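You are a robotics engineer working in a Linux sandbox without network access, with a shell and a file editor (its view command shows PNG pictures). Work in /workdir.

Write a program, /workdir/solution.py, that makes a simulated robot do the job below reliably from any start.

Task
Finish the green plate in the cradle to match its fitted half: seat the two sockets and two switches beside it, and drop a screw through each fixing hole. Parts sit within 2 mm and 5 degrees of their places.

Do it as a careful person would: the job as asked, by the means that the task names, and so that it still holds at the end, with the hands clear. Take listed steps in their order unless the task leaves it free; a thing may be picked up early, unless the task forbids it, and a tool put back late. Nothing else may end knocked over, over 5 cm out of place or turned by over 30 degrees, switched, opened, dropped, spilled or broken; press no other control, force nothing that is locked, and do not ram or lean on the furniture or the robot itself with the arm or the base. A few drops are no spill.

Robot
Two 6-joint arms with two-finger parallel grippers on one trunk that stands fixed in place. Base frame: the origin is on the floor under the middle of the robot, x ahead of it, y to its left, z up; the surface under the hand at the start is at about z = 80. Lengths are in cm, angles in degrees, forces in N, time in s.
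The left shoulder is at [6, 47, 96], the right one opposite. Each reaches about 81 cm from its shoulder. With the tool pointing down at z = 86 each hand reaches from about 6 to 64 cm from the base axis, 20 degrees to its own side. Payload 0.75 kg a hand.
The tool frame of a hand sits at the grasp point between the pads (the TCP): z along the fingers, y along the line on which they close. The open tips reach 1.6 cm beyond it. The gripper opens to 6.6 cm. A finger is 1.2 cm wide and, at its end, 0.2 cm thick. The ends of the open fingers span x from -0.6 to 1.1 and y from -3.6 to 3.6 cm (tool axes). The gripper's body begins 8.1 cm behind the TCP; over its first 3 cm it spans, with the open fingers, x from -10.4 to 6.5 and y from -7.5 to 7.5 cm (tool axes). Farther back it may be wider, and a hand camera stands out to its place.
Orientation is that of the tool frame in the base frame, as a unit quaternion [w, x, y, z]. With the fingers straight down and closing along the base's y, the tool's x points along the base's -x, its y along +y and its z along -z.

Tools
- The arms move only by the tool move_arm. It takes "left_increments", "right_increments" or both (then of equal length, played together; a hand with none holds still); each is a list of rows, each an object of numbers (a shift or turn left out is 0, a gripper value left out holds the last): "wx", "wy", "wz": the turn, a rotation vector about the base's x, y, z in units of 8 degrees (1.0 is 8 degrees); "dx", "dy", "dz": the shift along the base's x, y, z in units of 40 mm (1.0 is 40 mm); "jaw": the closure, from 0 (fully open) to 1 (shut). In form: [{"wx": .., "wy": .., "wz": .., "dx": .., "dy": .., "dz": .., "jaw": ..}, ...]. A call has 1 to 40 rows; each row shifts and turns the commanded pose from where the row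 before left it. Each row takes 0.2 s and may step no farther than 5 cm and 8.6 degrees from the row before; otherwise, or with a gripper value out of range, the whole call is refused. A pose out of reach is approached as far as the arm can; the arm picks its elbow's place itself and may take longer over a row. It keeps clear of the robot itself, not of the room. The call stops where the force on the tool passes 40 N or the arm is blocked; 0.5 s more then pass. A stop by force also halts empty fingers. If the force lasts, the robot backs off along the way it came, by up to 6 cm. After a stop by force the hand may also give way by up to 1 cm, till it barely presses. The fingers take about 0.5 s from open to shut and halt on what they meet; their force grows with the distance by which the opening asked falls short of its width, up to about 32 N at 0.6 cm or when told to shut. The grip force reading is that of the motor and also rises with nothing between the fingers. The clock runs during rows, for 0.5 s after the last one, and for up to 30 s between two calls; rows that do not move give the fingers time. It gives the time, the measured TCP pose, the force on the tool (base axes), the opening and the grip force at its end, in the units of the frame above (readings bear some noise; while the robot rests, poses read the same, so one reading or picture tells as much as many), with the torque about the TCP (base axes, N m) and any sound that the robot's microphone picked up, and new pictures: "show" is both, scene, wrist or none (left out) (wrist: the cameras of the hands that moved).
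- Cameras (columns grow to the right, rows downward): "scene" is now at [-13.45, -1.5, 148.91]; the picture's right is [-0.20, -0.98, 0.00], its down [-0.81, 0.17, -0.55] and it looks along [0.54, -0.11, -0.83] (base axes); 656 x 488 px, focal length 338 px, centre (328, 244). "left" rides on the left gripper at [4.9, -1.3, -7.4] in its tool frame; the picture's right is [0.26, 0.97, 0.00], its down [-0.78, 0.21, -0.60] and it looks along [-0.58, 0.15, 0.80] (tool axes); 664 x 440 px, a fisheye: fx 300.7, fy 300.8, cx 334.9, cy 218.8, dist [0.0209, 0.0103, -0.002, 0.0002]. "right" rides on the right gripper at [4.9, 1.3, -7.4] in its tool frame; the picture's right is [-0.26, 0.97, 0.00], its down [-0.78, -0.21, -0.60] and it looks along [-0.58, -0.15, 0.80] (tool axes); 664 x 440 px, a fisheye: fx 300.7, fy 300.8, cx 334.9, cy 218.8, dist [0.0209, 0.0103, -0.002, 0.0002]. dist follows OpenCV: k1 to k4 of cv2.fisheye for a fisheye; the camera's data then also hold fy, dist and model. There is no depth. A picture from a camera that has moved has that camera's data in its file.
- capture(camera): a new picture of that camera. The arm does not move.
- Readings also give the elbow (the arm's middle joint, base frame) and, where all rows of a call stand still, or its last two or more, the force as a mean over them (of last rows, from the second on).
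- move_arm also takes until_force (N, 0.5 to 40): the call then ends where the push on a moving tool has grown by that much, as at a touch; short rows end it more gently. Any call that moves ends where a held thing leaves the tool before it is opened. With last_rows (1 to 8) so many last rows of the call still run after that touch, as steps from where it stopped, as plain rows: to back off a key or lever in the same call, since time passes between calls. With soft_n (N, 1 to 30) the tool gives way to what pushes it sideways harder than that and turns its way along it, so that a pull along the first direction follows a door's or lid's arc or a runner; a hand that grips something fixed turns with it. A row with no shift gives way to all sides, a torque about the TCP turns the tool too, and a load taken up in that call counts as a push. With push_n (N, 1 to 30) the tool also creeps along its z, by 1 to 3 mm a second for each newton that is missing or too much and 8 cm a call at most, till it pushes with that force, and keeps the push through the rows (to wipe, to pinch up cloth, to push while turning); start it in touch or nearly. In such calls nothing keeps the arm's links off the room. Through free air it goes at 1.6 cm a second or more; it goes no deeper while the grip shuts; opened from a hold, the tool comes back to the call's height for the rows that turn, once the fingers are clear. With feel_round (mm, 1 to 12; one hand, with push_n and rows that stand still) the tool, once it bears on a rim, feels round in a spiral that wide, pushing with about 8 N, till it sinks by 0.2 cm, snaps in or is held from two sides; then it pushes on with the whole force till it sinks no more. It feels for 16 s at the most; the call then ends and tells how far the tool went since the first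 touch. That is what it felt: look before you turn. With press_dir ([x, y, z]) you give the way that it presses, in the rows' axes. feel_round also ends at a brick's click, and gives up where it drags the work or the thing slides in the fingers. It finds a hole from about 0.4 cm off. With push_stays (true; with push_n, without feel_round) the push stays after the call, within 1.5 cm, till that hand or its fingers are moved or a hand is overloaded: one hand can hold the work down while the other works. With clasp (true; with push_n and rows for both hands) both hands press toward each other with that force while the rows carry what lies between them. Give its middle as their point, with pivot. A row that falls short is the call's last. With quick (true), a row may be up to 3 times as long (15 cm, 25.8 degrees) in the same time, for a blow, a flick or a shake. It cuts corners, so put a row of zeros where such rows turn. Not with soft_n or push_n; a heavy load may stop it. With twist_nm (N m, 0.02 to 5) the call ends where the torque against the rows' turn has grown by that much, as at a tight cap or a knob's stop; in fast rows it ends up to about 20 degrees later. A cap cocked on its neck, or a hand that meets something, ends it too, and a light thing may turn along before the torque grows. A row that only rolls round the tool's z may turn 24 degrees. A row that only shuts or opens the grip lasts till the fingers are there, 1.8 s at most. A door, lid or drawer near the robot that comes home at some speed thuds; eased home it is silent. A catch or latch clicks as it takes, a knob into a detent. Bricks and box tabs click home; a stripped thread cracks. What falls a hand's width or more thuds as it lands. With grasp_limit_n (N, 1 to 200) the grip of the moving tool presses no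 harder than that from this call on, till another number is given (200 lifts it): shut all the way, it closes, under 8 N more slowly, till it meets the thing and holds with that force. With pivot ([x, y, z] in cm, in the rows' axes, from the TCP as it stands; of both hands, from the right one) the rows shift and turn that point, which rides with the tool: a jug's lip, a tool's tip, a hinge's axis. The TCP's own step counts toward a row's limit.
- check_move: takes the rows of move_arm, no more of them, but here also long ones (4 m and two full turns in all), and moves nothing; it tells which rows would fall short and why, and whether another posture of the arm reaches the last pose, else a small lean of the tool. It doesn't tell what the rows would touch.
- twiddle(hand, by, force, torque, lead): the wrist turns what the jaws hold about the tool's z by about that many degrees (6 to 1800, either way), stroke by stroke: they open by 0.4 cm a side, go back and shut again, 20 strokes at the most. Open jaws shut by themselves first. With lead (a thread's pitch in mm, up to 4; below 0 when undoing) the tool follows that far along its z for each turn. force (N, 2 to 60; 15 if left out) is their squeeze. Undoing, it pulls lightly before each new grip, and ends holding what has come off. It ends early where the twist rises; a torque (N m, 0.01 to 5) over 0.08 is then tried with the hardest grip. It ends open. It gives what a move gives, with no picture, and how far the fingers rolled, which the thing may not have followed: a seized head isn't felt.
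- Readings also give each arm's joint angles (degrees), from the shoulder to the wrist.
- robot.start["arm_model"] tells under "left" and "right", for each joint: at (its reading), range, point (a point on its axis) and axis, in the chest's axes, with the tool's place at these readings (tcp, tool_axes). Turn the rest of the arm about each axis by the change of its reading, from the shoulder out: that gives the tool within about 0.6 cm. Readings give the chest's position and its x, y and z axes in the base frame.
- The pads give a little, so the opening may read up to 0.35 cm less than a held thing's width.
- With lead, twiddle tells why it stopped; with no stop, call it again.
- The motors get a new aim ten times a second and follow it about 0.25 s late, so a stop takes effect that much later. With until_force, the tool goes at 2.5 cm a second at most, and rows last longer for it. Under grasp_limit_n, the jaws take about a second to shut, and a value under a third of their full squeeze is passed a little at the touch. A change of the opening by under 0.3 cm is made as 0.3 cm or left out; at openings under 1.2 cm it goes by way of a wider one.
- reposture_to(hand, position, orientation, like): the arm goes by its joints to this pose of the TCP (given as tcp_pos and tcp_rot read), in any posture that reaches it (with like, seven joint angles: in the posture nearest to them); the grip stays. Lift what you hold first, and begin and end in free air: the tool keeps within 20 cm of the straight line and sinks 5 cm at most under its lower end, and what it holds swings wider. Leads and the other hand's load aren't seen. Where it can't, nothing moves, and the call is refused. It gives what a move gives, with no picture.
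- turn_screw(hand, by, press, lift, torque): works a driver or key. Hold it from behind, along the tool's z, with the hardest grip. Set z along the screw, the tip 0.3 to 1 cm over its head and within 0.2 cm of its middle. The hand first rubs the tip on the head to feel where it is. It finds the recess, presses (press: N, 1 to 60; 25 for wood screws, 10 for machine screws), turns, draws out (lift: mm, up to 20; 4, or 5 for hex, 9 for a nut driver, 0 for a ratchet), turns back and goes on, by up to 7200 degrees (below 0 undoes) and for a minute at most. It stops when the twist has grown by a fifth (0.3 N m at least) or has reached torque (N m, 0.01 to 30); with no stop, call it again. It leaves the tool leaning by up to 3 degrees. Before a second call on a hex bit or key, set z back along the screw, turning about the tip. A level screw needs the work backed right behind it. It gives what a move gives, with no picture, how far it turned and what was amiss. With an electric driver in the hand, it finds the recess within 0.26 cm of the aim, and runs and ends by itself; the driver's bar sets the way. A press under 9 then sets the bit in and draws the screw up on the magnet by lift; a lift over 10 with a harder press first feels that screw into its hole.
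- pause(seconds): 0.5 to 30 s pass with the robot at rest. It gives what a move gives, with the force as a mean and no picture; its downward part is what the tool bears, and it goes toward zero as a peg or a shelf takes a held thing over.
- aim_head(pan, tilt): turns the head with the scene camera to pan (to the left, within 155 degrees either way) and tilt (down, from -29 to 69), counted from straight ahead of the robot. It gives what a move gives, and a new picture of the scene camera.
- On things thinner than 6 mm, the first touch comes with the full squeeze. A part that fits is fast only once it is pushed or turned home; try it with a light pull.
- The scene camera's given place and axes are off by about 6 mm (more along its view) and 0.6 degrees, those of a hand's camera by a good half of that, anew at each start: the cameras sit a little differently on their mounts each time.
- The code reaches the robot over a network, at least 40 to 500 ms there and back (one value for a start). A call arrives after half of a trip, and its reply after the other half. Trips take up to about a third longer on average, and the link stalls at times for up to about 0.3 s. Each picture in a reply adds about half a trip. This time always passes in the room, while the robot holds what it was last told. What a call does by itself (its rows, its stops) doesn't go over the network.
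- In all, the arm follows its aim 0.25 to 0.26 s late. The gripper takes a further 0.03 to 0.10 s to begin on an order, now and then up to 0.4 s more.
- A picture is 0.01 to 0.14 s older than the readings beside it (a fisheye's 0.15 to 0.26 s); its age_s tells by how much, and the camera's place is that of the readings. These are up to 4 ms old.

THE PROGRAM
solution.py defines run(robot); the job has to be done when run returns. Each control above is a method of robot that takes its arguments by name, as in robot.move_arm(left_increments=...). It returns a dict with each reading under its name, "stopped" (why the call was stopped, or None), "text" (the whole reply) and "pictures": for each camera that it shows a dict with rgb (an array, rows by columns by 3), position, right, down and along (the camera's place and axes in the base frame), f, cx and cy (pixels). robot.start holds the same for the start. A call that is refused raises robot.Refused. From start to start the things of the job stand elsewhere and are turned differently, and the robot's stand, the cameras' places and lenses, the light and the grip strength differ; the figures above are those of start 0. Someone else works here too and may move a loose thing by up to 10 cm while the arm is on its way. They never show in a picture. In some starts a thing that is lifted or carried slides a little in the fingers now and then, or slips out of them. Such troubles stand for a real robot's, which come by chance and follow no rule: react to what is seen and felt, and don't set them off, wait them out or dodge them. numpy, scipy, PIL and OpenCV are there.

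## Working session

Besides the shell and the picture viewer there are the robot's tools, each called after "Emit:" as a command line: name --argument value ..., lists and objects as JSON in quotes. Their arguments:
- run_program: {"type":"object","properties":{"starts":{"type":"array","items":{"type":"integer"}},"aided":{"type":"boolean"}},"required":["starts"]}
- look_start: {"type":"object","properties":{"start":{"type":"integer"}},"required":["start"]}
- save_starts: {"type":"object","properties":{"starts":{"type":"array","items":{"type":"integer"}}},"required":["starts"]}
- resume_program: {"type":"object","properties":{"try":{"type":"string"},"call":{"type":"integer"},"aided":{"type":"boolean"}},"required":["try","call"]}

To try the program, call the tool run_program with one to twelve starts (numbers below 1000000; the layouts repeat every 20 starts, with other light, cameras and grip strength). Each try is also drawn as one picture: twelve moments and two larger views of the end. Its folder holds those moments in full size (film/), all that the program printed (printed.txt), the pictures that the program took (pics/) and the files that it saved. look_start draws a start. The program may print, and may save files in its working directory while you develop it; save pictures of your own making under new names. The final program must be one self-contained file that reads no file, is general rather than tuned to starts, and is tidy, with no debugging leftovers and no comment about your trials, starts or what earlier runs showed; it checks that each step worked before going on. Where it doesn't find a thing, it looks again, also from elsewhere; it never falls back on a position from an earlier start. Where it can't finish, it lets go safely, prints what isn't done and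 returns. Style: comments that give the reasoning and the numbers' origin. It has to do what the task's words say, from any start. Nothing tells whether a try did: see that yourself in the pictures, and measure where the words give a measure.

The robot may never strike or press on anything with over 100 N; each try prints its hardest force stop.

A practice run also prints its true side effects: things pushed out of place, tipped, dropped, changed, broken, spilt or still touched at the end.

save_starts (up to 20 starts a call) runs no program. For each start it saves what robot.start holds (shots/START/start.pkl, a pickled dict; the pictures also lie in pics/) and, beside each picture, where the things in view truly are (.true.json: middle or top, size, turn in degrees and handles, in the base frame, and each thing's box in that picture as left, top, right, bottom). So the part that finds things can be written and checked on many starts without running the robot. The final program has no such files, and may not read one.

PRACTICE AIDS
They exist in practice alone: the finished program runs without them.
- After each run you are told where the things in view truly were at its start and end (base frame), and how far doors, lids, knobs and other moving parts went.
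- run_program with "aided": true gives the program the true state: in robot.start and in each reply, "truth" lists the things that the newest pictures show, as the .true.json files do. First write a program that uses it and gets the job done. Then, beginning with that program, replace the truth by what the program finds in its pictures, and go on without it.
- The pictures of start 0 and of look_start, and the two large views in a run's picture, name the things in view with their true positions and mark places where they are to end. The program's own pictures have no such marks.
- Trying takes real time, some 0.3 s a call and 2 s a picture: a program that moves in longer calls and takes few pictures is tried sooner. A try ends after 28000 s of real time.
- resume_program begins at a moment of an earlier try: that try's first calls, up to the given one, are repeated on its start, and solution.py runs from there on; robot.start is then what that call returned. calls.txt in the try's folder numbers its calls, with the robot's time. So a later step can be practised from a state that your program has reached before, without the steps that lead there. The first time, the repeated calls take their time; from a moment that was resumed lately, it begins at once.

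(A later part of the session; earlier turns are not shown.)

View /workdir/m.png

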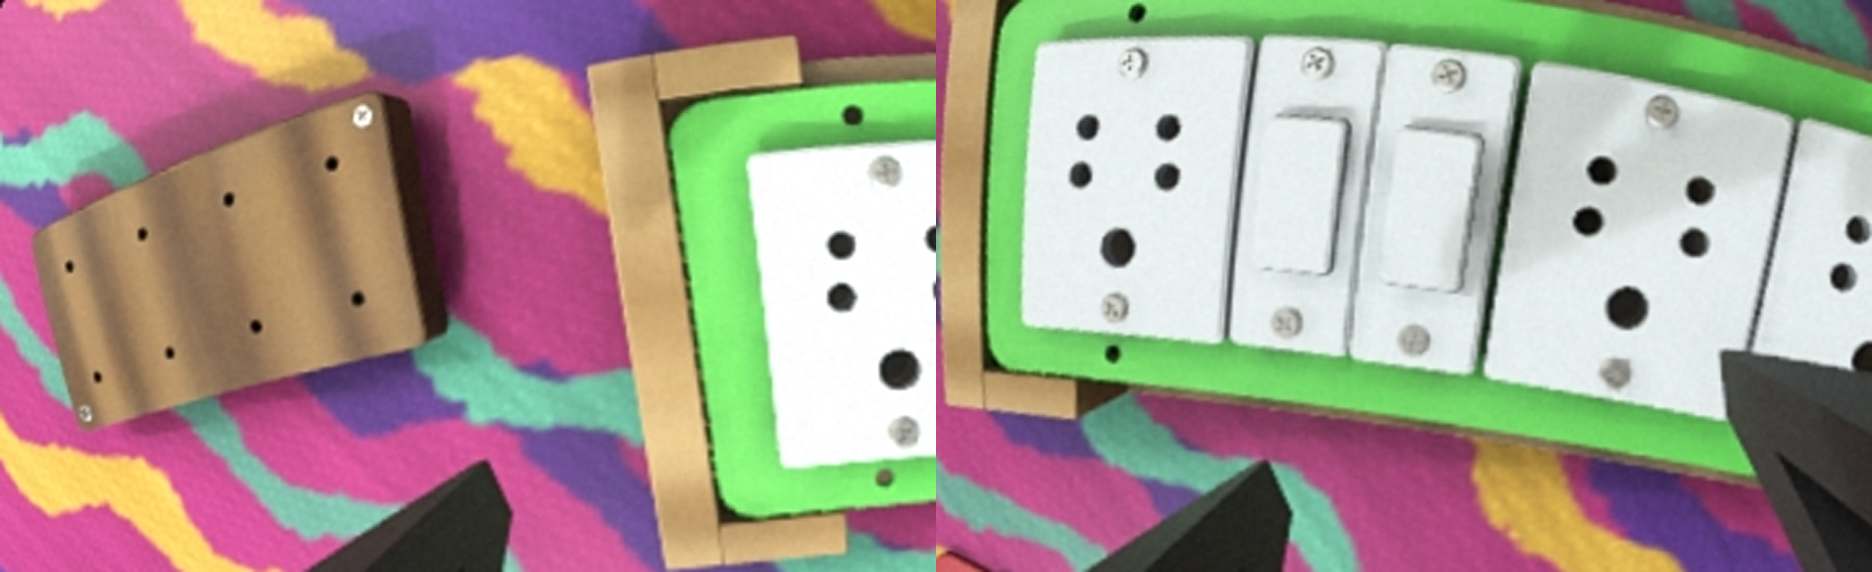

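Emit:
run_program --starts '[1039,1040,1041,1042,1043,1044,1045,1046]'

```text
start 1039: the program ran to its end; ended at 947 s after 402 calls; force stops 0; side effects: none; picture: runs/066_start1039/film.png
truly, at the start (base frame, cm): six amp socket middle [45.0, 1.0, 81.0], turned -71.0 degrees; fixing screw middle [23.6, -35.9, 80.9], turned -96.0 degrees; fixing screw middle [26.6, -32.2, 80.9], turned 73.0 degrees; piano switch middle [25.2, 11.4, 81.2], turned -63.0 degrees; fixing screw middle [22.4, -42.3, 80.9], turned 7.0 degrees; piano switch middle [59.8, -0.9, 81.2], turned 60.0 degrees; six amp socket middle [29.9, 3.4, 81.0], turned 70.0 degrees; half-fitted plate middle [37.8, -20.0, 82.4], turned -90.0 degrees; cover plate middle [56.8, -38.4, 80.1], turned 164.0 degrees
truly, at the end (base frame, cm): six amp socket middle [37.8, -31.6, 82.3], turned -90.0 degrees; fixing screw middle [35.5, -31.6, 82.6], turned -25.0 degrees; piano switch middle [37.8, -25.8, 82.5], turned -89.0 degrees; fixing screw middle [35.5, -28.1, 82.6], turned -158.0 degrees; piano switch middle [37.8, -28.1, 82.5], turned 90.0 degrees; fixing screw middle [40.1, -22.3, 82.6], turned -42.0 degrees; six amp socket middle [37.8, -22.3, 82.3], turned -90.0 degrees; fixing screw middle [35.5, -25.8, 82.6], turned -38.0 degrees; fixing screw middle [35.4, -22.3, 82.6], turned -15.0 degrees; cover plate middle [56.8, -38.4, 80.1], turned 164.0 degrees; half-fitted plate middle [37.8, -20.0, 82.4], turned -90.0 degrees; cover plate middle [73.5, -43.2, 84.7], turned -127.0 degrees
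truly, parts that move: fan regulator knob turns from 0 (shut) to 240 (open) degrees: 0 at the start, 0 to 0 on the way, 0 at the end; red fan regulator board second rocker turns from -8 (shut) to 8 (open) degrees: -8 at the start, -8 to -8 on the way, -8 at the end; red fan regulator board first rocker turns from -8 (shut) to 8 (open) degrees: -8 at the start, -8 to -8 on the way, -8 at the end; blue switchboard second rocker turns from -8 (shut) to 8 (open) degrees: -8 at the start, -8 to -8 on the way, -8 at the end; blue switchboard first rocker turns from -8 (shut) to 8 (open) degrees: -8 at the start, -8 to -8 on the way, -8 at the end
All four parts are seated, with a screw in each fixing hole.

start 1040: the program ran to its end; ended at 1078 s after 475 calls; force stops 0; side effects: none; picture: runs/066_start1040/film.png
truly, at the start (base frame, cm): six amp socket middle [53.3, -0.4, 81.0], turned 172.0 degrees; fixing screw middle [23.8, -28.4, 80.9], turned 98.0 degrees; fixing screw middle [22.2, -32.7, 80.9], turned -166.0 degrees; piano switch middle [37.0, 12.4, 81.2], turned -2.0 degrees; fixing screw middle [27.6, -41.4, 80.9], turned -108.0 degrees; fixing screw middle [30.4, -47.7, 80.9], turned -25.0 degrees; piano switch middle [51.3, 19.0, 81.2], turned -112.0 degrees; fixing screw middle [36.3, -32.3, 81.7], turned -90.0 degrees; fixing screw middle [36.2, -28.8, 80.9], turned -12.0 degrees; six amp socket middle [27.0, 9.4, 81.0], turned -108.0 degrees; fixing screw middle [36.3, -37.9, 81.7], turned -90.0 degrees; half-fitted plate middle [37.8, -10.0, 82.4], turned -90.0 degrees; cover plate middle [56.8, -28.4, 80.1], turned 164.0 degrees
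truly, at the end (base frame, cm): six amp socket middle [37.8, -21.7, 82.3], turned -89.0 degrees; fixing screw middle [35.5, -21.7, 82.6], turned 121.0 degrees; fixing screw middle [40.1, -21.7, 82.6], turned -106.0 degrees; piano switch middle [37.8, -15.8, 82.5], turned -90.0 degrees; fixing screw middle [40.1, -18.1, 82.6], turned -7.0 degrees; fixing screw middle [35.5, -15.9, 82.6], turned 55.0 degrees; piano switch middle [37.8, -18.1, 82.5], turned -90.0 degrees; fixing screw middle [40.1, -15.8, 82.6], turned -73.0 degrees; fixing screw middle [35.5, -18.1, 82.6], turned 23.0 degrees; six amp socket middle [37.8, -12.4, 82.3], turned -90.0 degrees; fixing screw middle [40.1, -12.4, 82.6], turned -48.0 degrees; fixing screw middle [35.6, -12.4, 82.6], turned -37.0 degrees; cover plate middle [56.8, -28.4, 80.1], turned 164.0 degrees
truly, parts that move: fan regulator knob turns from 0 (shut) to 240 (open) degrees: 0 at the start, 0 to 0 on the way, 0 at the end; red fan regulator board second rocker turns from -8 (shut) to 8 (open) degrees: -8 at the start, -8 to -8 on the way, -8 at the end; red fan regulator board first rocker turns from -8 (shut) to 8 (open) degrees: -8 at the start, -8 to -8 on the way, -8 at the end
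Trying again: the right arm stopped in row 29 (right hand): the held thing left the tool.
All four parts are seated, with a screw in each fixing hole.

start 1041: the program ran to its end; ended at 1062 s after 448 calls; force stops 0; side effects: none; picture: runs/066_start1041/film.png
truly, at the start (base frame, cm): six amp socket middle [55.8, 3.3, 81.0], turned -116.0 degrees; fixing screw middle [31.6, -38.4, 80.8], turned 172.0 degrees; fixing screw middle [29.1, -42.0, 80.9], turned 72.0 degrees; piano switch middle [24.7, 18.3, 81.2], turned -94.0 degrees; fixing screw middle [23.7, -46.0, 80.9], turned 114.0 degrees; fixing screw middle [29.2, -36.5, 80.9], turned -85.0 degrees; piano switch middle [39.9, 10.5, 81.2], turned 72.0 degrees; fixing screw middle [36.3, -37.3, 81.7], turned -90.0 degrees; fixing screw middle [36.3, -40.1, 81.7], turned -90.0 degrees; six amp socket middle [27.3, 8.7, 81.0], turned 172.0 degrees; half-fitted plate middle [37.8, -15.0, 82.4], turned -90.0 degrees; cover plate middle [56.8, -33.4, 80.1], turned 164.0 degrees
truly, at the end (base frame, cm): six amp socket middle [37.8, -26.6, 82.3], turned -90.0 degrees; fixing screw middle [35.5, -20.8, 82.6], turned 134.0 degrees; piano switch middle [37.9, -23.0, 82.5], turned -90.0 degrees; fixing screw middle [35.6, -23.0, 82.6], turned 146.0 degrees; fixing screw middle [40.2, -23.0, 82.6], turned -45.0 degrees; piano switch middle [37.8, -20.8, 82.5], turned 90.0 degrees; fixing screw middle [40.1, -20.8, 82.6], turned -79.0 degrees; fixing screw middle [35.5, -17.3, 82.6], turned -57.0 degrees; six amp socket middle [37.8, -17.3, 82.3], turned -90.0 degrees; fixing screw middle [40.0, -17.3, 82.6], turned -58.0 degrees; fixing screw middle [35.5, -26.5, 82.6],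 turned 79.0 degrees; cover plate middle [56.8, -33.4, 80.1], turned 164.0 degrees; half-fitted plate middle [37.8, -15.0, 82.4], turned -90.0 degrees
truly, parts that move: fan regulator knob turns from 0 (shut) to 240 (open) degrees: 0 at the start, 0 to 0 on the way, 0 at the end; red fan regulator board second rocker turns from -8 (shut) to 8 (open) degrees: -8 at the start, -8 to -8 on the way, -8 at the end; red fan regulator board first rocker turns from -8 (shut) to 8 (open) degrees: -8 at the start, -8 to -8 on the way, -8 at the end
Trying again: the right hand has met something.
Trying again: the right arm stopped in row 4 (right hand): the held thing left the tool.
All four parts are seated, with a screw in each fixing hole.

start 1042: the program ran to its end; ended at 1114 s after 451 calls; force stops 0; side effects: none; picture: runs/066_start1042/film.png
truly, at the start (base frame, cm): six amp socket middle [36.2, 5.6, 81.0], turned -54.0 degrees; fixing screw middle [23.8, -37.0, 80.9], turned 25.0 degrees; piano switch middle [30.9, 20.6, 81.2], turned -67.0 degrees; fixing screw middle [29.3, -43.1, 80.9], turned 51.0 degrees; piano switch middle [34.0, 14.1, 81.2], turned 3.0 degrees; six amp socket middle [26.4, 8.3, 81.0], turned 28.0 degrees; half-fitted plate middle [37.8, -20.0, 82.4], turned -90.0 degrees; upturned back box middle [75.1, -7.7, 82.3], turned -143.0 degrees; cover plate middle [56.8, -38.4, 80.1], turned 164.0 degrees
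truly, at the end (base frame, cm): six amp socket middle [37.8, -31.6, 82.3], turned -91.0 degrees; piano switch middle [37.8, -28.1, 82.5], turned -90.0 degrees; fixing screw middle [35.4, -25.8, 82.6], turned 50.0 degrees; fixing screw middle [35.5, -28.0, 82.6], turned 151.0 degrees; piano switch middle [37.8, -25.8, 82.5], turned -89.0 degrees; fixing screw middle [35.4, -31.6, 82.6], turned 130.0 degrees; fixing screw middle [35.6, -22.2, 82.6], turned -68.0 degrees; six amp socket middle [37.8, -22.3, 82.3], turned -90.0 degrees; cover plate middle [56.8, -38.4, 80.1], turned 164.0 degrees; half-fitted plate middle [37.8, -20.0, 82.4], turned -90.0 degrees; cover plate middle [73.5, -43.2, 84.7], turned -127.0 degrees
truly, parts that move: fan regulator knob turns from 0 (shut) to 240 (open) degrees: 0 at the start, 0 to 0 on the way, 0 at the end
All four parts are seated, with a screw in each fixing hole.

start 1043: the program ran to its end; ended at 870 s after 404 calls; force stops 0; side effects: none; picture: runs/066_start1043/film.png
truly, at the start (base frame, cm): six amp socket middle [65.1, -10.7, 81.0], turned -55.0 degrees; fixing screw middle [33.2, -52.6, 80.9], turned -78.0 degrees; fixing screw middle [39.0, -52.6, 80.9], turned -162.0 degrees; piano switch middle [38.6, 5.7, 81.2], turned 29.0 degrees; piano switch middle [46.7, 9.7, 81.2], turned 167.0 degrees; fixing screw middle [48.3, -47.1, 80.9], turned -113.0 degrees; fixing screw middle [46.3, -50.1, 81.7], turned -90.0 degrees; six amp socket middle [46.6, -1.6, 81.0], turned -100.0 degrees; fixing screw middle [38.1, -56.9, 80.9], turned -107.0 degrees; half-fitted plate middle [47.8, -25.0, 82.4], turned -90.0 degrees; cover plate middle [66.8, -43.4, 80.1], turned 164.0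 degrees
truly, at the end (base frame, cm): six amp socket middle [47.7, -36.7, 82.3], turned -90.0 degrees; piano switch middle [47.8, -30.9, 82.5], turned 90.0 degrees; piano switch middle [47.8, -33.1, 82.5], turned -90.0 degrees; six amp socket middle [47.8, -27.3, 82.3], turned -89.0 degrees; half-fitted plate middle [47.8, -25.0, 82.4], turned -90.0 degrees; cover plate middle [66.8, -43.4, 80.1], turned 164.0 degrees
truly, parts that move: fan regulator knob turns from 0 (shut) to 240 (open) degrees: 0 at the start, 0 to 0 on the way, 0 at the end; red fan regulator board second rocker turns from -8 (shut) to 8 (open) degrees: -8 at the start, -8 to -8 on the way, -8 at the end; red fan regulator board first rocker turns from -8 (shut) to 8 (open) degrees: -8 at the start, -8 to -8 on the way, -8 at the end; blue switchboard second rocker turns from -8 (shut) to 8 (open) degrees: -8 at the start, -8 to -8 on the way, -8 at the end
All four parts are seated, with a screw in each fixing hole.

start 1044: the program ran to its end; ended at 1103 s after 502 calls; force stops 0; side effects: none; picture: runs/066_start1044/film.png
truly, at the start (base frame, cm): six amp socket middle [52.1, 3.8, 81.0], turned 164.0 degrees; fixing screw middle [23.1, -37.1, 80.2], turned 66.0 degrees; piano switch middle [35.5, 8.5, 81.2], turned -47.0 degrees; fixing screw middle [30.8, -37.9, 80.2], turned -79.0 degrees; fixing screw middle [42.4, -47.2, 80.9], turned 155.0 degrees; piano switch middle [56.0, 16.7, 81.2], turned -7.0 degrees; fixing screw middle [44.3, -39.0, 80.9], turned 63.0 degrees; six amp socket middle [26.6, 0.4, 81.0], turned -24.0 degrees; fixing screw middle [35.9, -56.8, 80.9], turned -135.0 degrees; fixing screw middle [44.7, -49.2, 80.9],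 turned -2.0 degrees; half-fitted plate middle [37.8, -20.0, 82.4], turned -90.0 degrees; cover plate middle [56.8, -38.4, 80.1], turned 164.0 degrees
truly, at the end (base frame, cm): six amp socket middle [37.8, -31.6, 82.3], turned -90.0 degrees; fixing screw middle [35.6, -31.6, 82.6], turned -16.0 degrees; piano switch middle [37.8, -25.9, 82.5], turned -91.0 degrees; piano switch middle [37.8, -28.2, 82.5], turned -91.0 degrees; fixing screw middle [35.5, -28.1, 82.6], turned -29.0 degrees; six amp socket middle [37.8, -22.4, 82.3], turned -90.0 degrees; fixing screw middle [35.5, -22.4, 82.6], turned -93.0 degrees; fixing screw middle [35.5, -25.9, 82.6], turned 20.0 degrees; cover plate middle [56.8, -38.4, 80.1], turned 164.0 degrees; half-fitted plate middle [37.8, -20.0, 82.4], turned -90.0 degrees; cover plate middle [73.5, -43.2, 84.7], turned -127.0 degrees
truly, parts that move: fan regulator knob turns from 0 (shut) to 240 (open) degrees: 0 at the start, 0 to 0 on the way, 0 at the end; red fan regulator board second rocker turns from -8 (shut) to 8 (open) degrees: -8 at the start, -8 to -8 on the way, -8 at the end; red fan regulator board first rocker turns from -8 (shut) to 8 (open) degrees: -8 at the start, -8 to -8 on the way, -8 at the end
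Trying again: the right arm stopped in row 27 (right hand): the held thing left the tool.
All four parts are seated, with a screw in each fixing hole.

start 1045: the program ran to its end; ended at 872 s after 401 calls; force stops 0; side effects: none; picture: runs/066_start1045/film.png
truly, at the start (base frame, cm): six amp socket middle [49.9, -12.6, 81.0], turned -56.0 degrees; fixing screw middle [24.4, -51.4, 80.9], turned 131.0 degrees; piano switch middle [29.9, 9.8, 81.2], turned -72.0 degrees; piano switch middle [55.7, -4.5, 81.2], turned 113.0 degrees; six amp socket middle [38.6, 1.1, 81.0], turned 149.0 degrees; half-fitted plate middle [37.8, -25.0, 82.4], turned -90.0 degrees
truly, at the end (base frame, cm): six amp socket middle [37.7, -27.4, 82.3], turned -90.0 degrees; fixing screw middle [35.4, -30.9, 82.6], turned -110.0 degrees; piano switch middle [37.7, -30.9, 82.5], turned -90.0 degrees; fixing screw middle [35.4, -33.1, 82.6], turned -133.0 degrees; piano switch middle [37.8, -33.1, 82.5], turned -90.0 degrees; fixing screw middle [35.5, -27.4, 82.6], turned -25.0 degrees; six amp socket middle [37.8, -36.6, 82.3], turned -90.0 degrees; fixing screw middle [35.5, -36.6, 82.6], turned -85.0 degrees; cover plate middle [56.8, -43.4, 80.1], turned 164.0 degrees; half-fitted plate middle [37.8, -25.0, 82.4], turned -90.0 degrees; cover plate middle [73.5, -48.2, 84.7], turned -127.0 degrees; narrow varnished back box middle [73.5, -48.2, 82.3], turned -127.0 degrees
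truly, parts that move: fan regulator knob turns from 0 (shut) to 240 (open) degrees: 0 at the start, 0 to 0 on the way, 0 at the end; red fan regulator board second rocker turns from -8 (shut) to 8 (open) degrees: -8 at the start, -8 to -8 on the way, -8 at the end; red fan regulator board first rocker turns from -8 (shut) to 8 (open) degrees: -8 at the start, -8 to -8 on the way, -8 at the end
All four parts are seated, with a screw in each fixing hole.

start 1046: the program ran to its end; ended at 932 s after 407 calls; force stops 0; side effects: none; picture: runs/066_start1046/film.png
truly, at the start (base frame, cm): six amp socket middle [43.4, 0.3, 81.0], turned 60.0 degrees; fixing screw middle [22.2, -54.4, 80.9], turned -10.0 degrees; piano switch middle [33.3, 3.9, 81.2], turned -19.0 degrees; piano switch middle [42.8, 12.7, 81.2], turned -135.0 degrees; six amp socket middle [25.9, -8.1, 81.0], turned 148.0 degrees; half-fitted plate middle [37.8, -25.0, 82.4], turned -90.0 degrees
truly, at the end (base frame, cm): six amp socket middle [37.7, -36.6, 82.3], turned -90.0 degrees; fixing screw middle [35.5, -30.8, 82.6], turned 107.0 degrees; piano switch middle [37.8, -30.8, 82.5], turned 90.0 degrees; piano switch middle [37.7, -33.1, 82.5], turned 90.0 degrees; fixing screw middle [35.4, -27.3, 82.6], turned 143.0 degrees; six amp socket middle [37.7, -27.3, 82.3], turned -90.0 degrees; cover plate middle [56.8, -43.4, 80.1], turned 164.0 degrees; half-fitted plate middle [37.8, -25.0, 82.4], turned -90.0 degrees; cover plate middle [73.5, -48.2, 84.7], turned -127.0 degrees
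truly, parts that move: fan regulator knob turns from 0 (shut) to 240 (open) degrees: 0 at the start, 0 to 0 on the way, 0 at the end; red fan regulator board second rocker turns from -8 (shut) to 8 (open) degrees: -8 at the start, -8 to -8 on the way, -8 at the end; red fan regulator board first rocker turns from -8 (shut) to 8 (open) degrees: -8 at the start, -8 to -8 on the way, -8 at the end
Trying again: a screw is not down in its hole.
All four parts are seated, with a screw in each fixing hole.
```

```bash
cd /workdir && python3 endv.py runs/066_start1039:37.8,-20 runs/066_start1041:37.8,-15 runs/066_start1042:37.8,-20 runs/066_start1043:47.8,-25 && cp m.png m_a.png && python3 endv.py runs/066_start1044:37.8,-20 runs/066_start1045:37.8,-25 runs/066_start1046:37.8,-25 && cp m.png m_b.png
```

```text
(no output)
```

View /workdir/m_a.png

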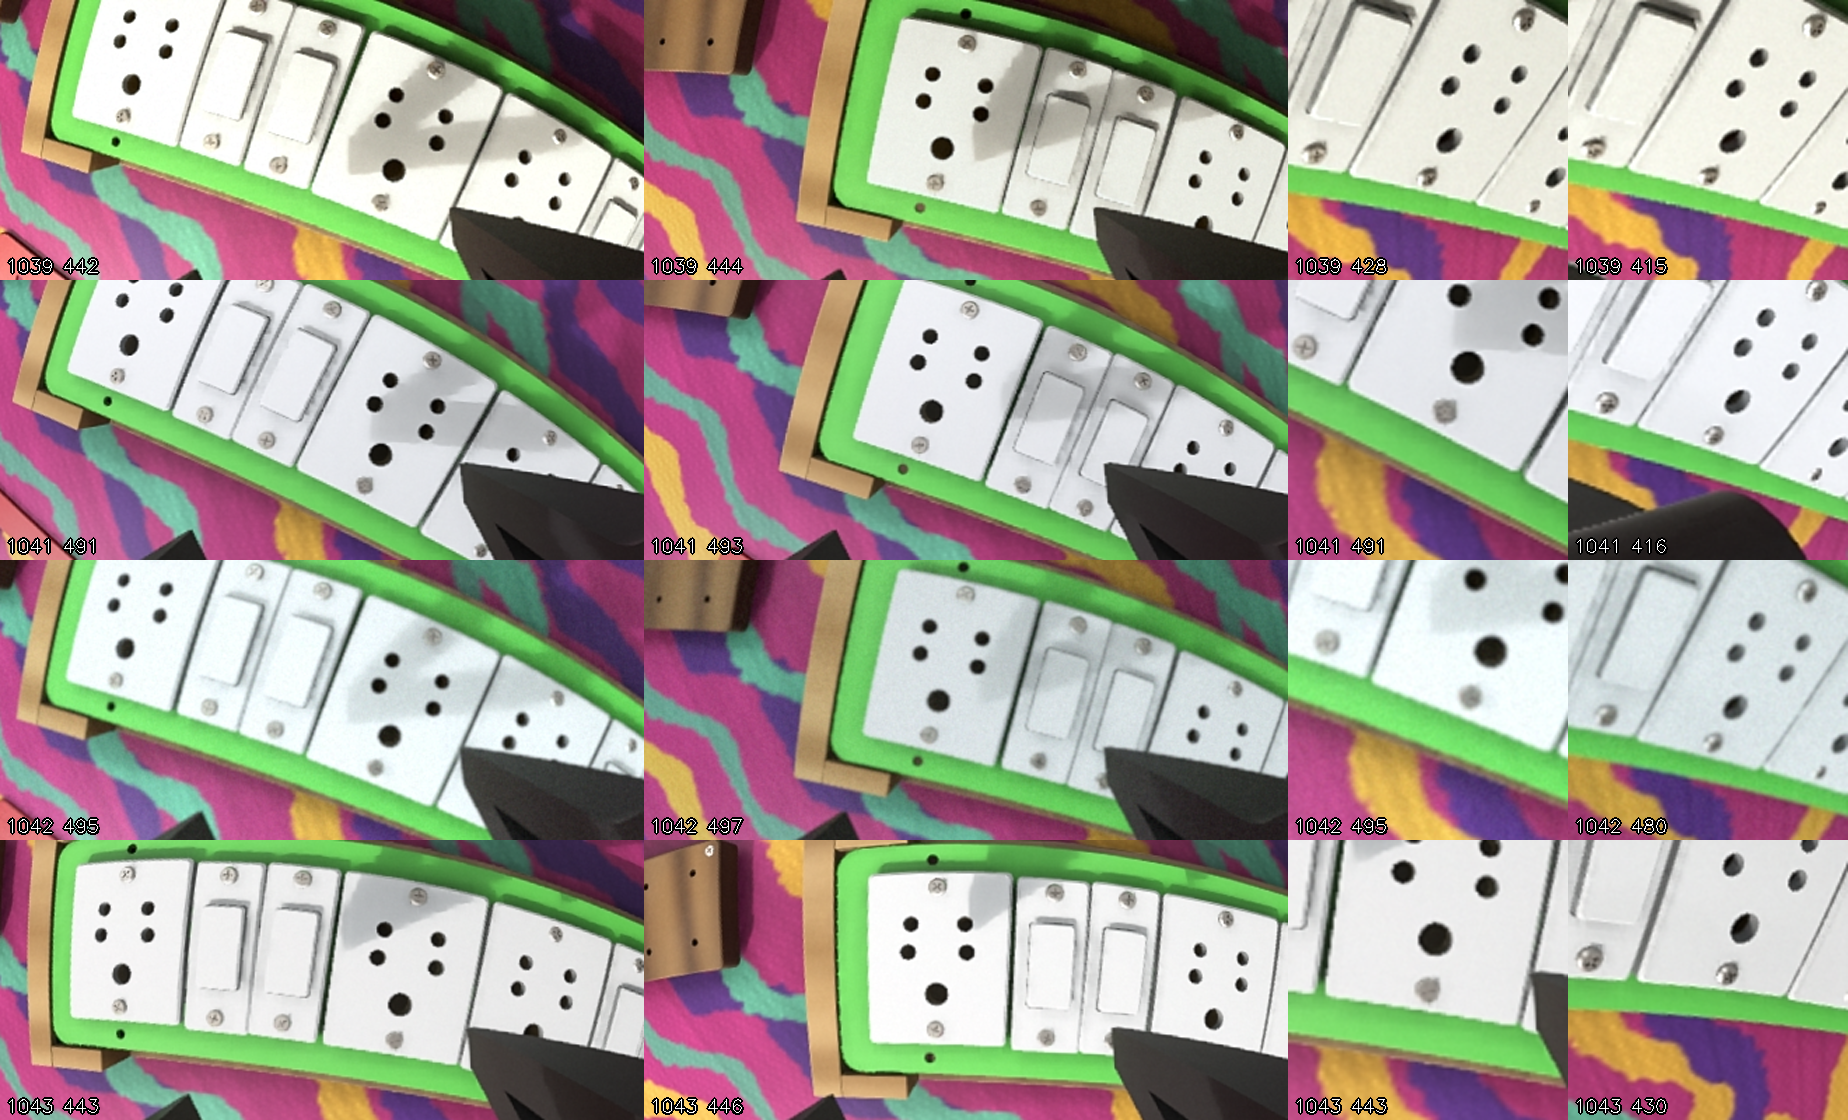

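View /workdir/m_b.png

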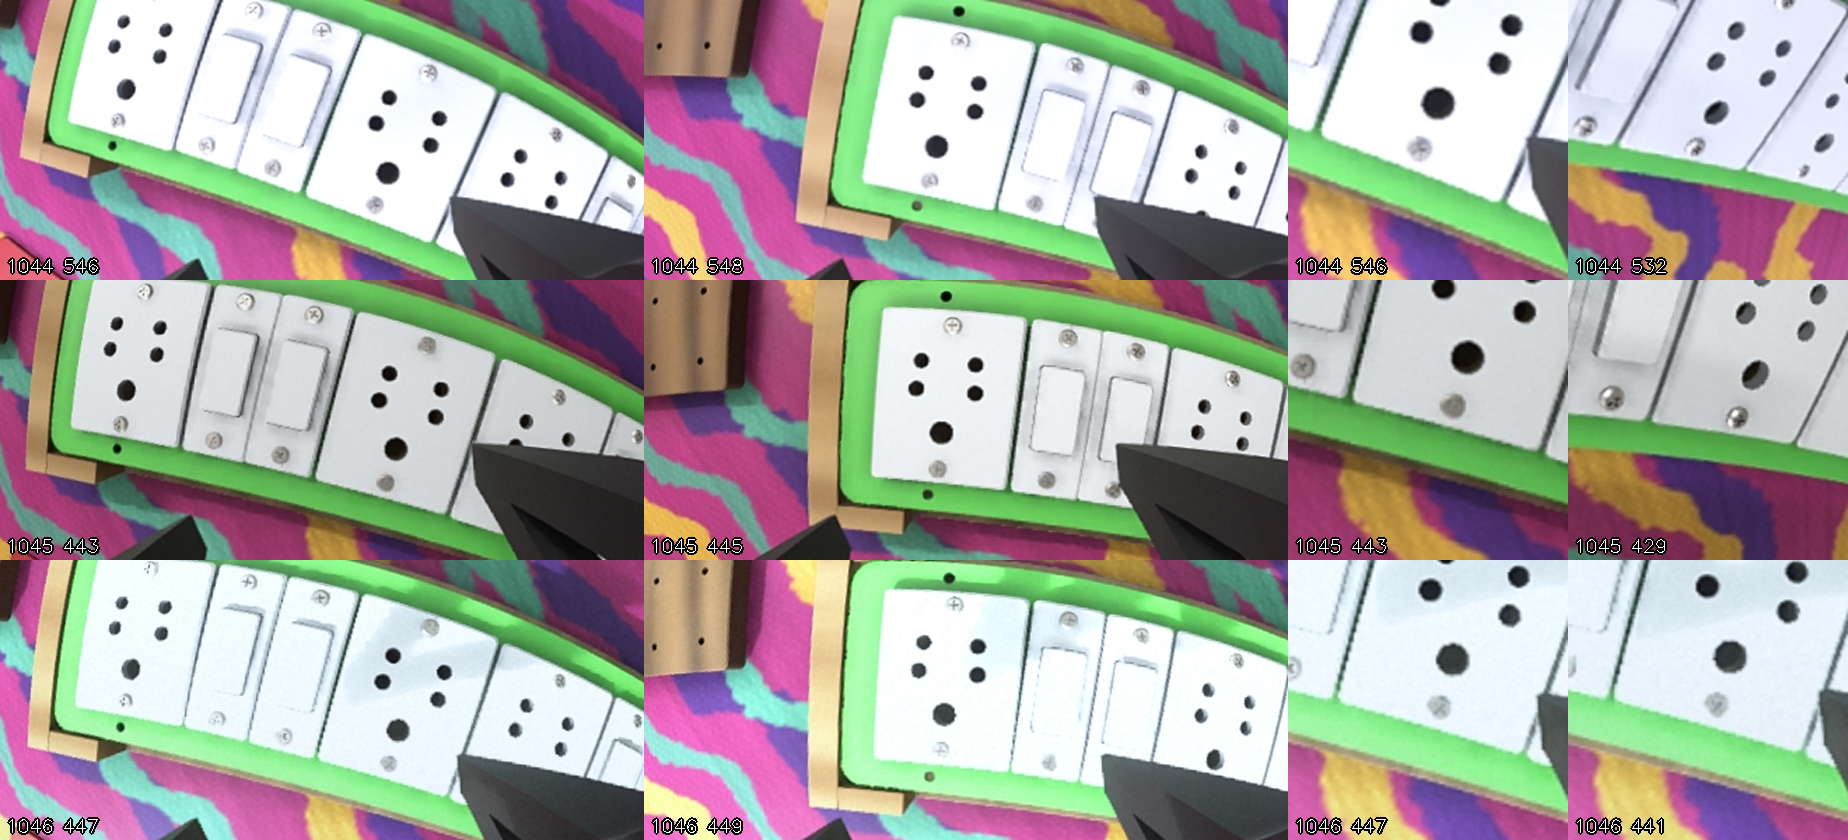

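Emit:
run_program --starts '[1047,1048,1049,1050]'

```text
start 1047: the program ran to its end; ended at 1009 s after 411 calls; force stops 0; side effects: none; picture: runs/067_start1047/film.png
truly, at the start (base frame, cm): six amp socket middle [54.6, -22.5, 81.0], turned 35.0 degrees; fixing screw middle [32.1, -48.8, 80.9], turned 6.0 degrees; piano switch middle [41.6, -1.3, 81.2], turned -66.0 degrees; fixing screw middle [31.8, -57.8, 80.9], turned -84.0 degrees; piano switch middle [51.0, -8.0, 81.2], turned -166.0 degrees; six amp socket middle [30.7, -15.6, 81.0], turned -83.0 degrees; fixing screw middle [33.6, -60.3, 80.9], turned -95.0 degrees; half-fitted plate middle [42.8, -30.0, 82.4], turned -90.0 degrees; cover plate middle [61.8, -48.4, 80.1], turned 164.0 degrees
truly, at the end (base frame, cm): six amp socket middle [42.8, -41.6, 82.3], turned -90.0 degrees; piano switch middle [42.8, -35.9, 82.5], turned 89.0 degrees; piano switch middle [42.7, -38.2, 82.5], turned -90.0 degrees; six amp socket middle [42.8, -32.3, 82.3], turned -91.0 degrees; half-fitted plate middle [42.8, -30.0, 82.4], turned -90.0 degrees; cover plate middle [61.8, -48.4, 80.1], turned 164.0 degrees
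truly, parts that move: fan regulator knob turns from 0 (shut) to 240 (open) degrees: 0 at the start, 0 to 0 on the way, 0 at the end; red fan regulator board second rocker turns from -8 (shut) to 8 (open) degrees: -8 at the start, -8 to -8 on the way, -8 at the end; red fan regulator board first rocker turns from -8 (shut) to 8 (open) degrees: -8 at the start, -8 to -8 on the way, -8 at the end
Trying again: the fingers missed a screw.
All four parts are seated, with a screw in each fixing hole.

start 1048: the program ran to its end; ended at 1104 s after 496 calls; force stops 0; side effects: none; picture: runs/067_start1048/film.png
truly, at the start (base frame, cm): six amp socket middle [57.1, 12.3, 81.0], turned -141.0 degrees; fixing screw middle [35.5, -27.3, 80.9], turned -168.0 degrees; fixing screw middle [43.3, -35.1, 81.7], turned -90.0 degrees; piano switch middle [42.2, 24.9, 81.2], turned 60.0 degrees; fixing screw middle [39.0, -49.8, 80.9], turned -166.0 degrees; fixing screw middle [36.2, -46.1, 80.9], turned -93.0 degrees; piano switch middle [67.6, 14.5, 81.2], turned -38.0 degrees; fixing screw middle [50.7, -41.0, 80.2], turned -90.0 degrees; fixing screw middle [46.3, -35.1, 81.7], turned -90.0 degrees; six amp socket middle [43.7, 13.2, 81.0], turned 84.0 degrees; fixing screw middle [50.0, -36.3, 80.9], turned 64.0 degrees; fixing screw middle [51.4, -44.4, 80.2], turned -96.0 degrees; half-fitted plate middle [47.8, -10.0, 82.4], turned -90.0 degrees
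truly, at the end (base frame, cm): six amp socket middle [47.9, -21.6, 82.3], turned -90.0 degrees; piano switch middle [47.8, -15.9, 82.5], turned -89.0 degrees; piano switch middle [47.8, -18.2, 82.5], turned -90.0 degrees; six amp socket middle [47.8, -12.4, 82.3], turned -90.0 degrees; cover plate middle [66.8, -28.4, 80.1], turned 164.0 degrees
truly, parts that move: fan regulator knob turns from 0 (shut) to 240 (open) degrees: 0 at the start, 0 to 0 on the way, 0 at the end; red fan regulator board second rocker turns from -8 (shut) to 8 (open) degrees: -8 at the start, -8 to -8 on the way, -8 at the end; red fan regulator board first rocker turns from -8 (shut) to 8 (open) degrees: -8 at the start, -8 to -8 on the way, -8 at the end
All four parts are seated, with a screw in each fixing hole.

start 1049: the program ran to its end; ended at 1293 s after 555 calls; force stops 0; side effects: none; picture: runs/067_start1049/film.png
truly, at the start (base frame, cm): six amp socket middle [48.6, -3.4, 81.0], turned -93.0 degrees; fixing screw middle [46.1, -25.7, 80.9], turned -83.0 degrees; fixing screw middle [27.2, -33.8, 80.9], turned -66.0 degrees; piano switch middle [29.9, 7.4, 81.2], turned 49.0 degrees; fixing screw middle [26.7, -41.4, 80.9], turned -128.0 degrees; fixing screw middle [27.5, -48.1, 80.9], turned -28.0 degrees; piano switch middle [45.9, 10.6, 81.2], turned -105.0 degrees; six amp socket middle [39.1, 4.1, 81.0], turned -179.0 degrees; fixing screw middle [33.6, -56.8, 80.9], turned 9.0 degrees; half-fitted plate middle [37.8, -20.0, 82.4], turned -90.0 degrees; cover plate middle [56.8, -38.4, 80.1], turned 164.0 degrees
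truly, at the end (base frame, cm): six amp socket middle [37.7, -31.6, 82.3], turned -91.0 degrees; fixing screw middle [35.5, -25.8, 82.6], turned -35.0 degrees; piano switch middle [37.8, -25.8, 82.5], turned 90.0 degrees; fixing screw middle [35.6, -22.3, 82.6], turned 104.0 degrees; piano switch middle [37.8, -28.1, 82.5], turned -90.0 degrees; fixing screw middle [35.5, -31.5, 82.6], turned -108.0 degrees; fixing screw middle [40.1, -22.3, 82.6], turned -85.0 degrees; six amp socket middle [37.8, -22.3, 82.3], turned -90.0 degrees; fixing screw middle [35.5, -28.2, 82.6], turned 82.0 degrees; cover plate middle [56.8, -38.4, 80.1], turned 164.0 degrees; half-fitted plate middle [37.8, -20.0, 82.4], turned -90.0 degrees; cover plate middle [73.5, -43.2, 84.7], turned -127.0 degrees
truly, parts that move: fan regulator knob turns from 0 (shut) to 240 (open) degrees: 0 at the start, 0 to 0 on the way, 0 at the end; red fan regulator board second rocker turns from -8 (shut) to 8 (open) degrees: -8 at the start, -8 to -8 on the way, -8 at the end; red fan regulator board first rocker turns from -8 (shut) to 8 (open) degrees: -8 at the start, -8 to -8 on the way, -8 at the end
Trying again: no loose screw was in view.
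Trying again: the right arm stopped in row 4 (right hand): the held thing left the tool.
Trying again: no loose screw was in view.
All four parts are seated, with a screw in each fixing hole.

start 1050: the simulator could not run this start; take another
```

```bash
cd /workdir && python3 endv.py runs/067_start1047:42.8,-30 runs/067_start1048:47.8,-10 runs/067_start1049:37.8,-20; ls runs | tail -3; ls -d runs/*start{10,30,50,70,90,110,130,150,170,190,290,410,1010,1030,1050} 2>/dev/null
```

```text
067_start1047
067_start1048
067_start1049
runs/019_start50
runs/020_start50
runs/021_start70
runs/058_start1010
```

View /workdir/m.png

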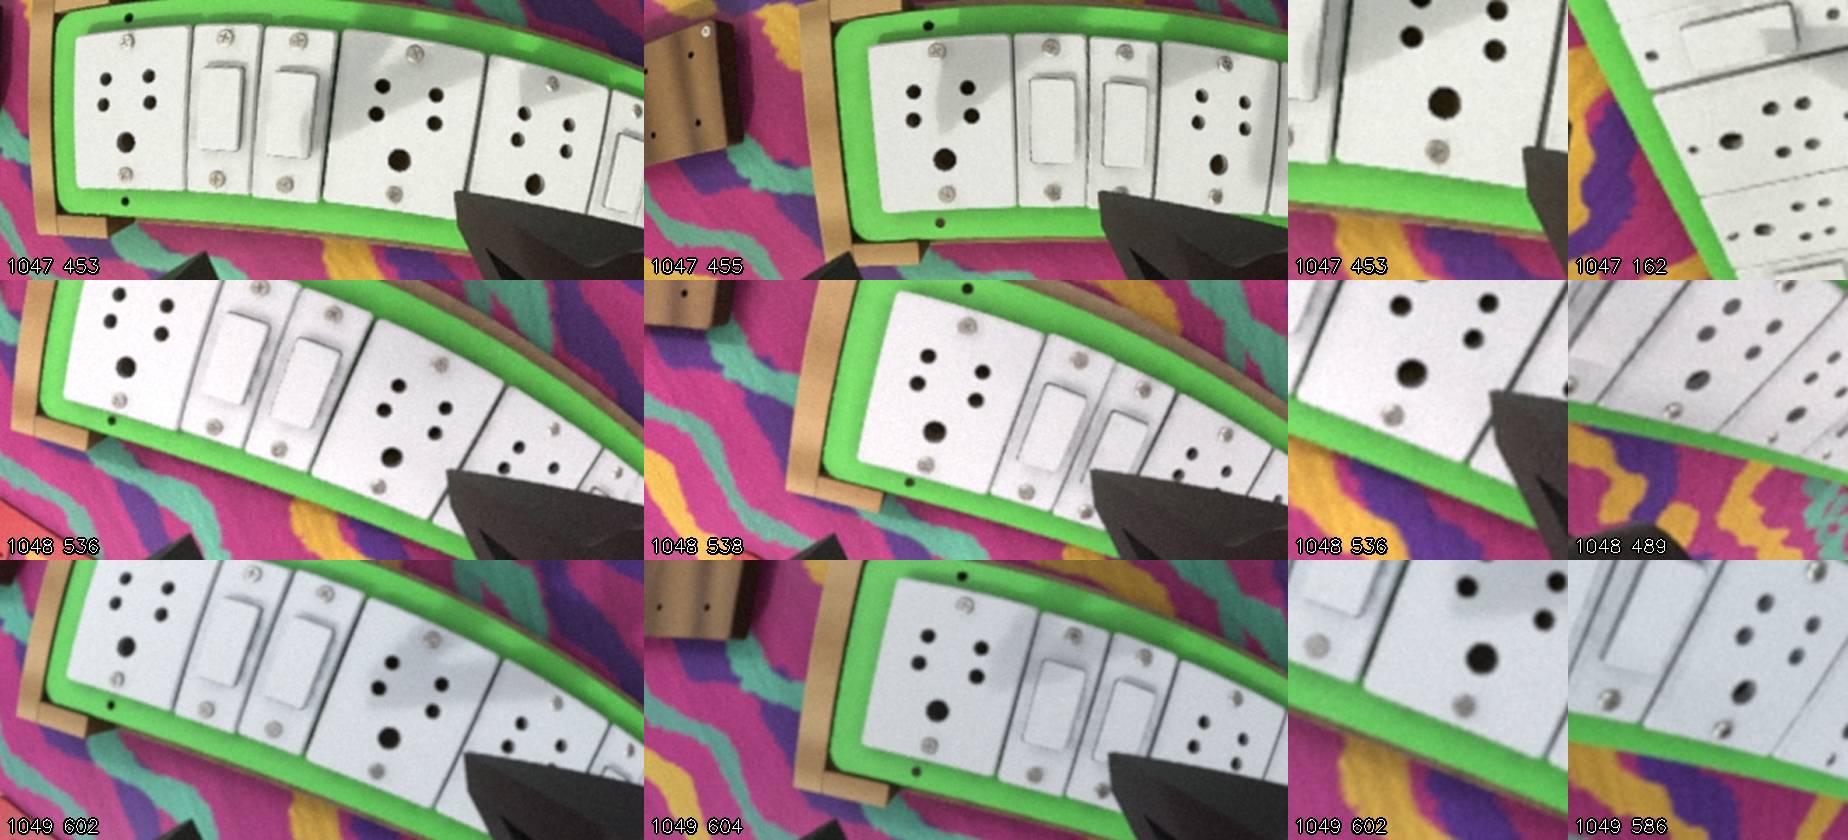

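Emit:
run_program --starts '[1070]'

```text
start 1070: the program ran to its end; ended at 990 s after 462 calls; force stops 0; side effects: none; picture: runs/068_start1070/film.png
truly, at the start (base frame, cm): six amp socket middle [55.5, 2.5, 81.0], turned 148.0 degrees; fixing screw middle [33.8, -31.6, 80.9], turned 53.0 degrees; piano switch middle [46.0, 11.4, 81.2], turned -110.0 degrees; fixing screw middle [31.5, -37.7, 80.2], turned 121.0 degrees; fixing screw middle [34.3, -48.1, 80.9], turned -131.0 degrees; piano switch middle [59.2, 13.8, 81.2], turned -34.0 degrees; six amp socket middle [32.6, 13.0, 81.0], turned -16.0 degrees; half-fitted plate middle [42.8, -15.0, 82.4], turned -90.0 degrees; cover plate middle [61.8, -33.4, 80.1], turned 164.0 degrees
truly, at the end (base frame, cm): six amp socket middle [42.8, -26.6, 82.3], turned -90.0 degrees; piano switch middle [42.8, -20.8, 82.5], turned -91.0 degrees; fixing screw middle [40.5, -20.8, 82.6], turned -62.0 degrees; piano switch middle [42.8, -23.1, 82.5], turned -90.0 degrees; six amp socket middle [42.8, -17.3, 82.3], turned -90.0 degrees; fixing screw middle [40.5, -17.3, 82.6], turned -54.0 degrees; cover plate middle [61.8, -33.4, 80.1], turned 164.0 degrees; half-fitted plate middle [42.8, -15.0, 82.4], turned -90.0 degrees
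truly, parts that move: fan regulator knob turns from 0 (shut) to 240 (open) degrees: 0 at the start, 0 to 0 on the way, 0 at the end; red fan regulator board second rocker turns from -8 (shut) to 8 (open) degrees: -8 at the start, -8 to -8 on the way, -8 at the end; red fan regulator board first rocker turns from -8 (shut) to 8 (open) degrees: -8 at the start, -8 to -8 on the way, -8 at the end
All four parts are seated, with a screw in each fixing hole.
```

```bash
cd /workdir && python3 endv.py runs/068_start1070:42.8,-15; md5sum solution.py st/final_065.py runs/068_start1070/solution.py; grep -nE "DEV|truth|open\(|pickle|imwrite|np\.load|say\(|checkpoint|\btrials?\b|\bstarts? [0-9]|earlier run" solution.py; grep -n "print(" solution.py; python3 lint.py; cat runs/06[5-8]*/printed.txt | sed 's/row [0-9]*/row N/' | sort | uniq -c; grep -l "left the tool" runs/06[5-8]*/printed.txt
```

```text
41df1d54bd779fa5f145dc0ff74a9eff  solution.py
41df1d54bd779fa5f145dc0ff74a9eff  st/final_065.py
41df1d54bd779fa5f145dc0ff74a9eff  runs/068_start1070/solution.py
2532:                print(f"Trying again: {trouble}.")
2556:                print(f"Letting go: {trouble}.")
2579:                print(f"The {arm.side} hand stays where it is: {trouble}.")
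2582:            print(f"Not done: {kinds.count('socket')} socket(s), {kinds.count('switch')} switch(es), "
2585:            print("All four parts are seated, with a screw in each fixing hole.")
2593:        print(f"Giving up: {trouble}.")
attrs only stored []
long []
     20 All four parts are seated, with a screw in each fixing hole.
      1 Trying again: a screw is not down in its hole.
      1 Trying again: a screw is not where it was seen.
      3 Trying again: no loose screw was in view.
      2 Trying again: the fingers missed a screw.
      7 Trying again: the right arm stopped in row N (right hand): the held thing left the tool.
      1 Trying again: the right hand has met something.
      1 Trying again: the socket has moved.
      1 Trying again: there is no free side of the block to turn the screw against.
runs/065_start1032/printed.txt
runs/065_start1035/printed.txt
runs/065_start1038/printed.txt
runs/066_start1040/printed.txt
runs/066_start1041/printed.txt
runs/066_start1044/printed.txt
runs/067_start1049/printed.txt
```

View /workdir/m.png

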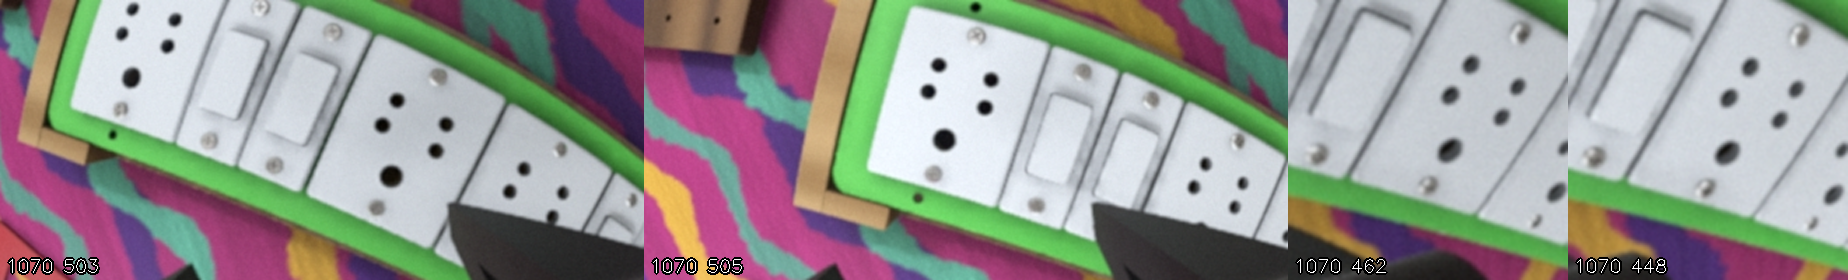

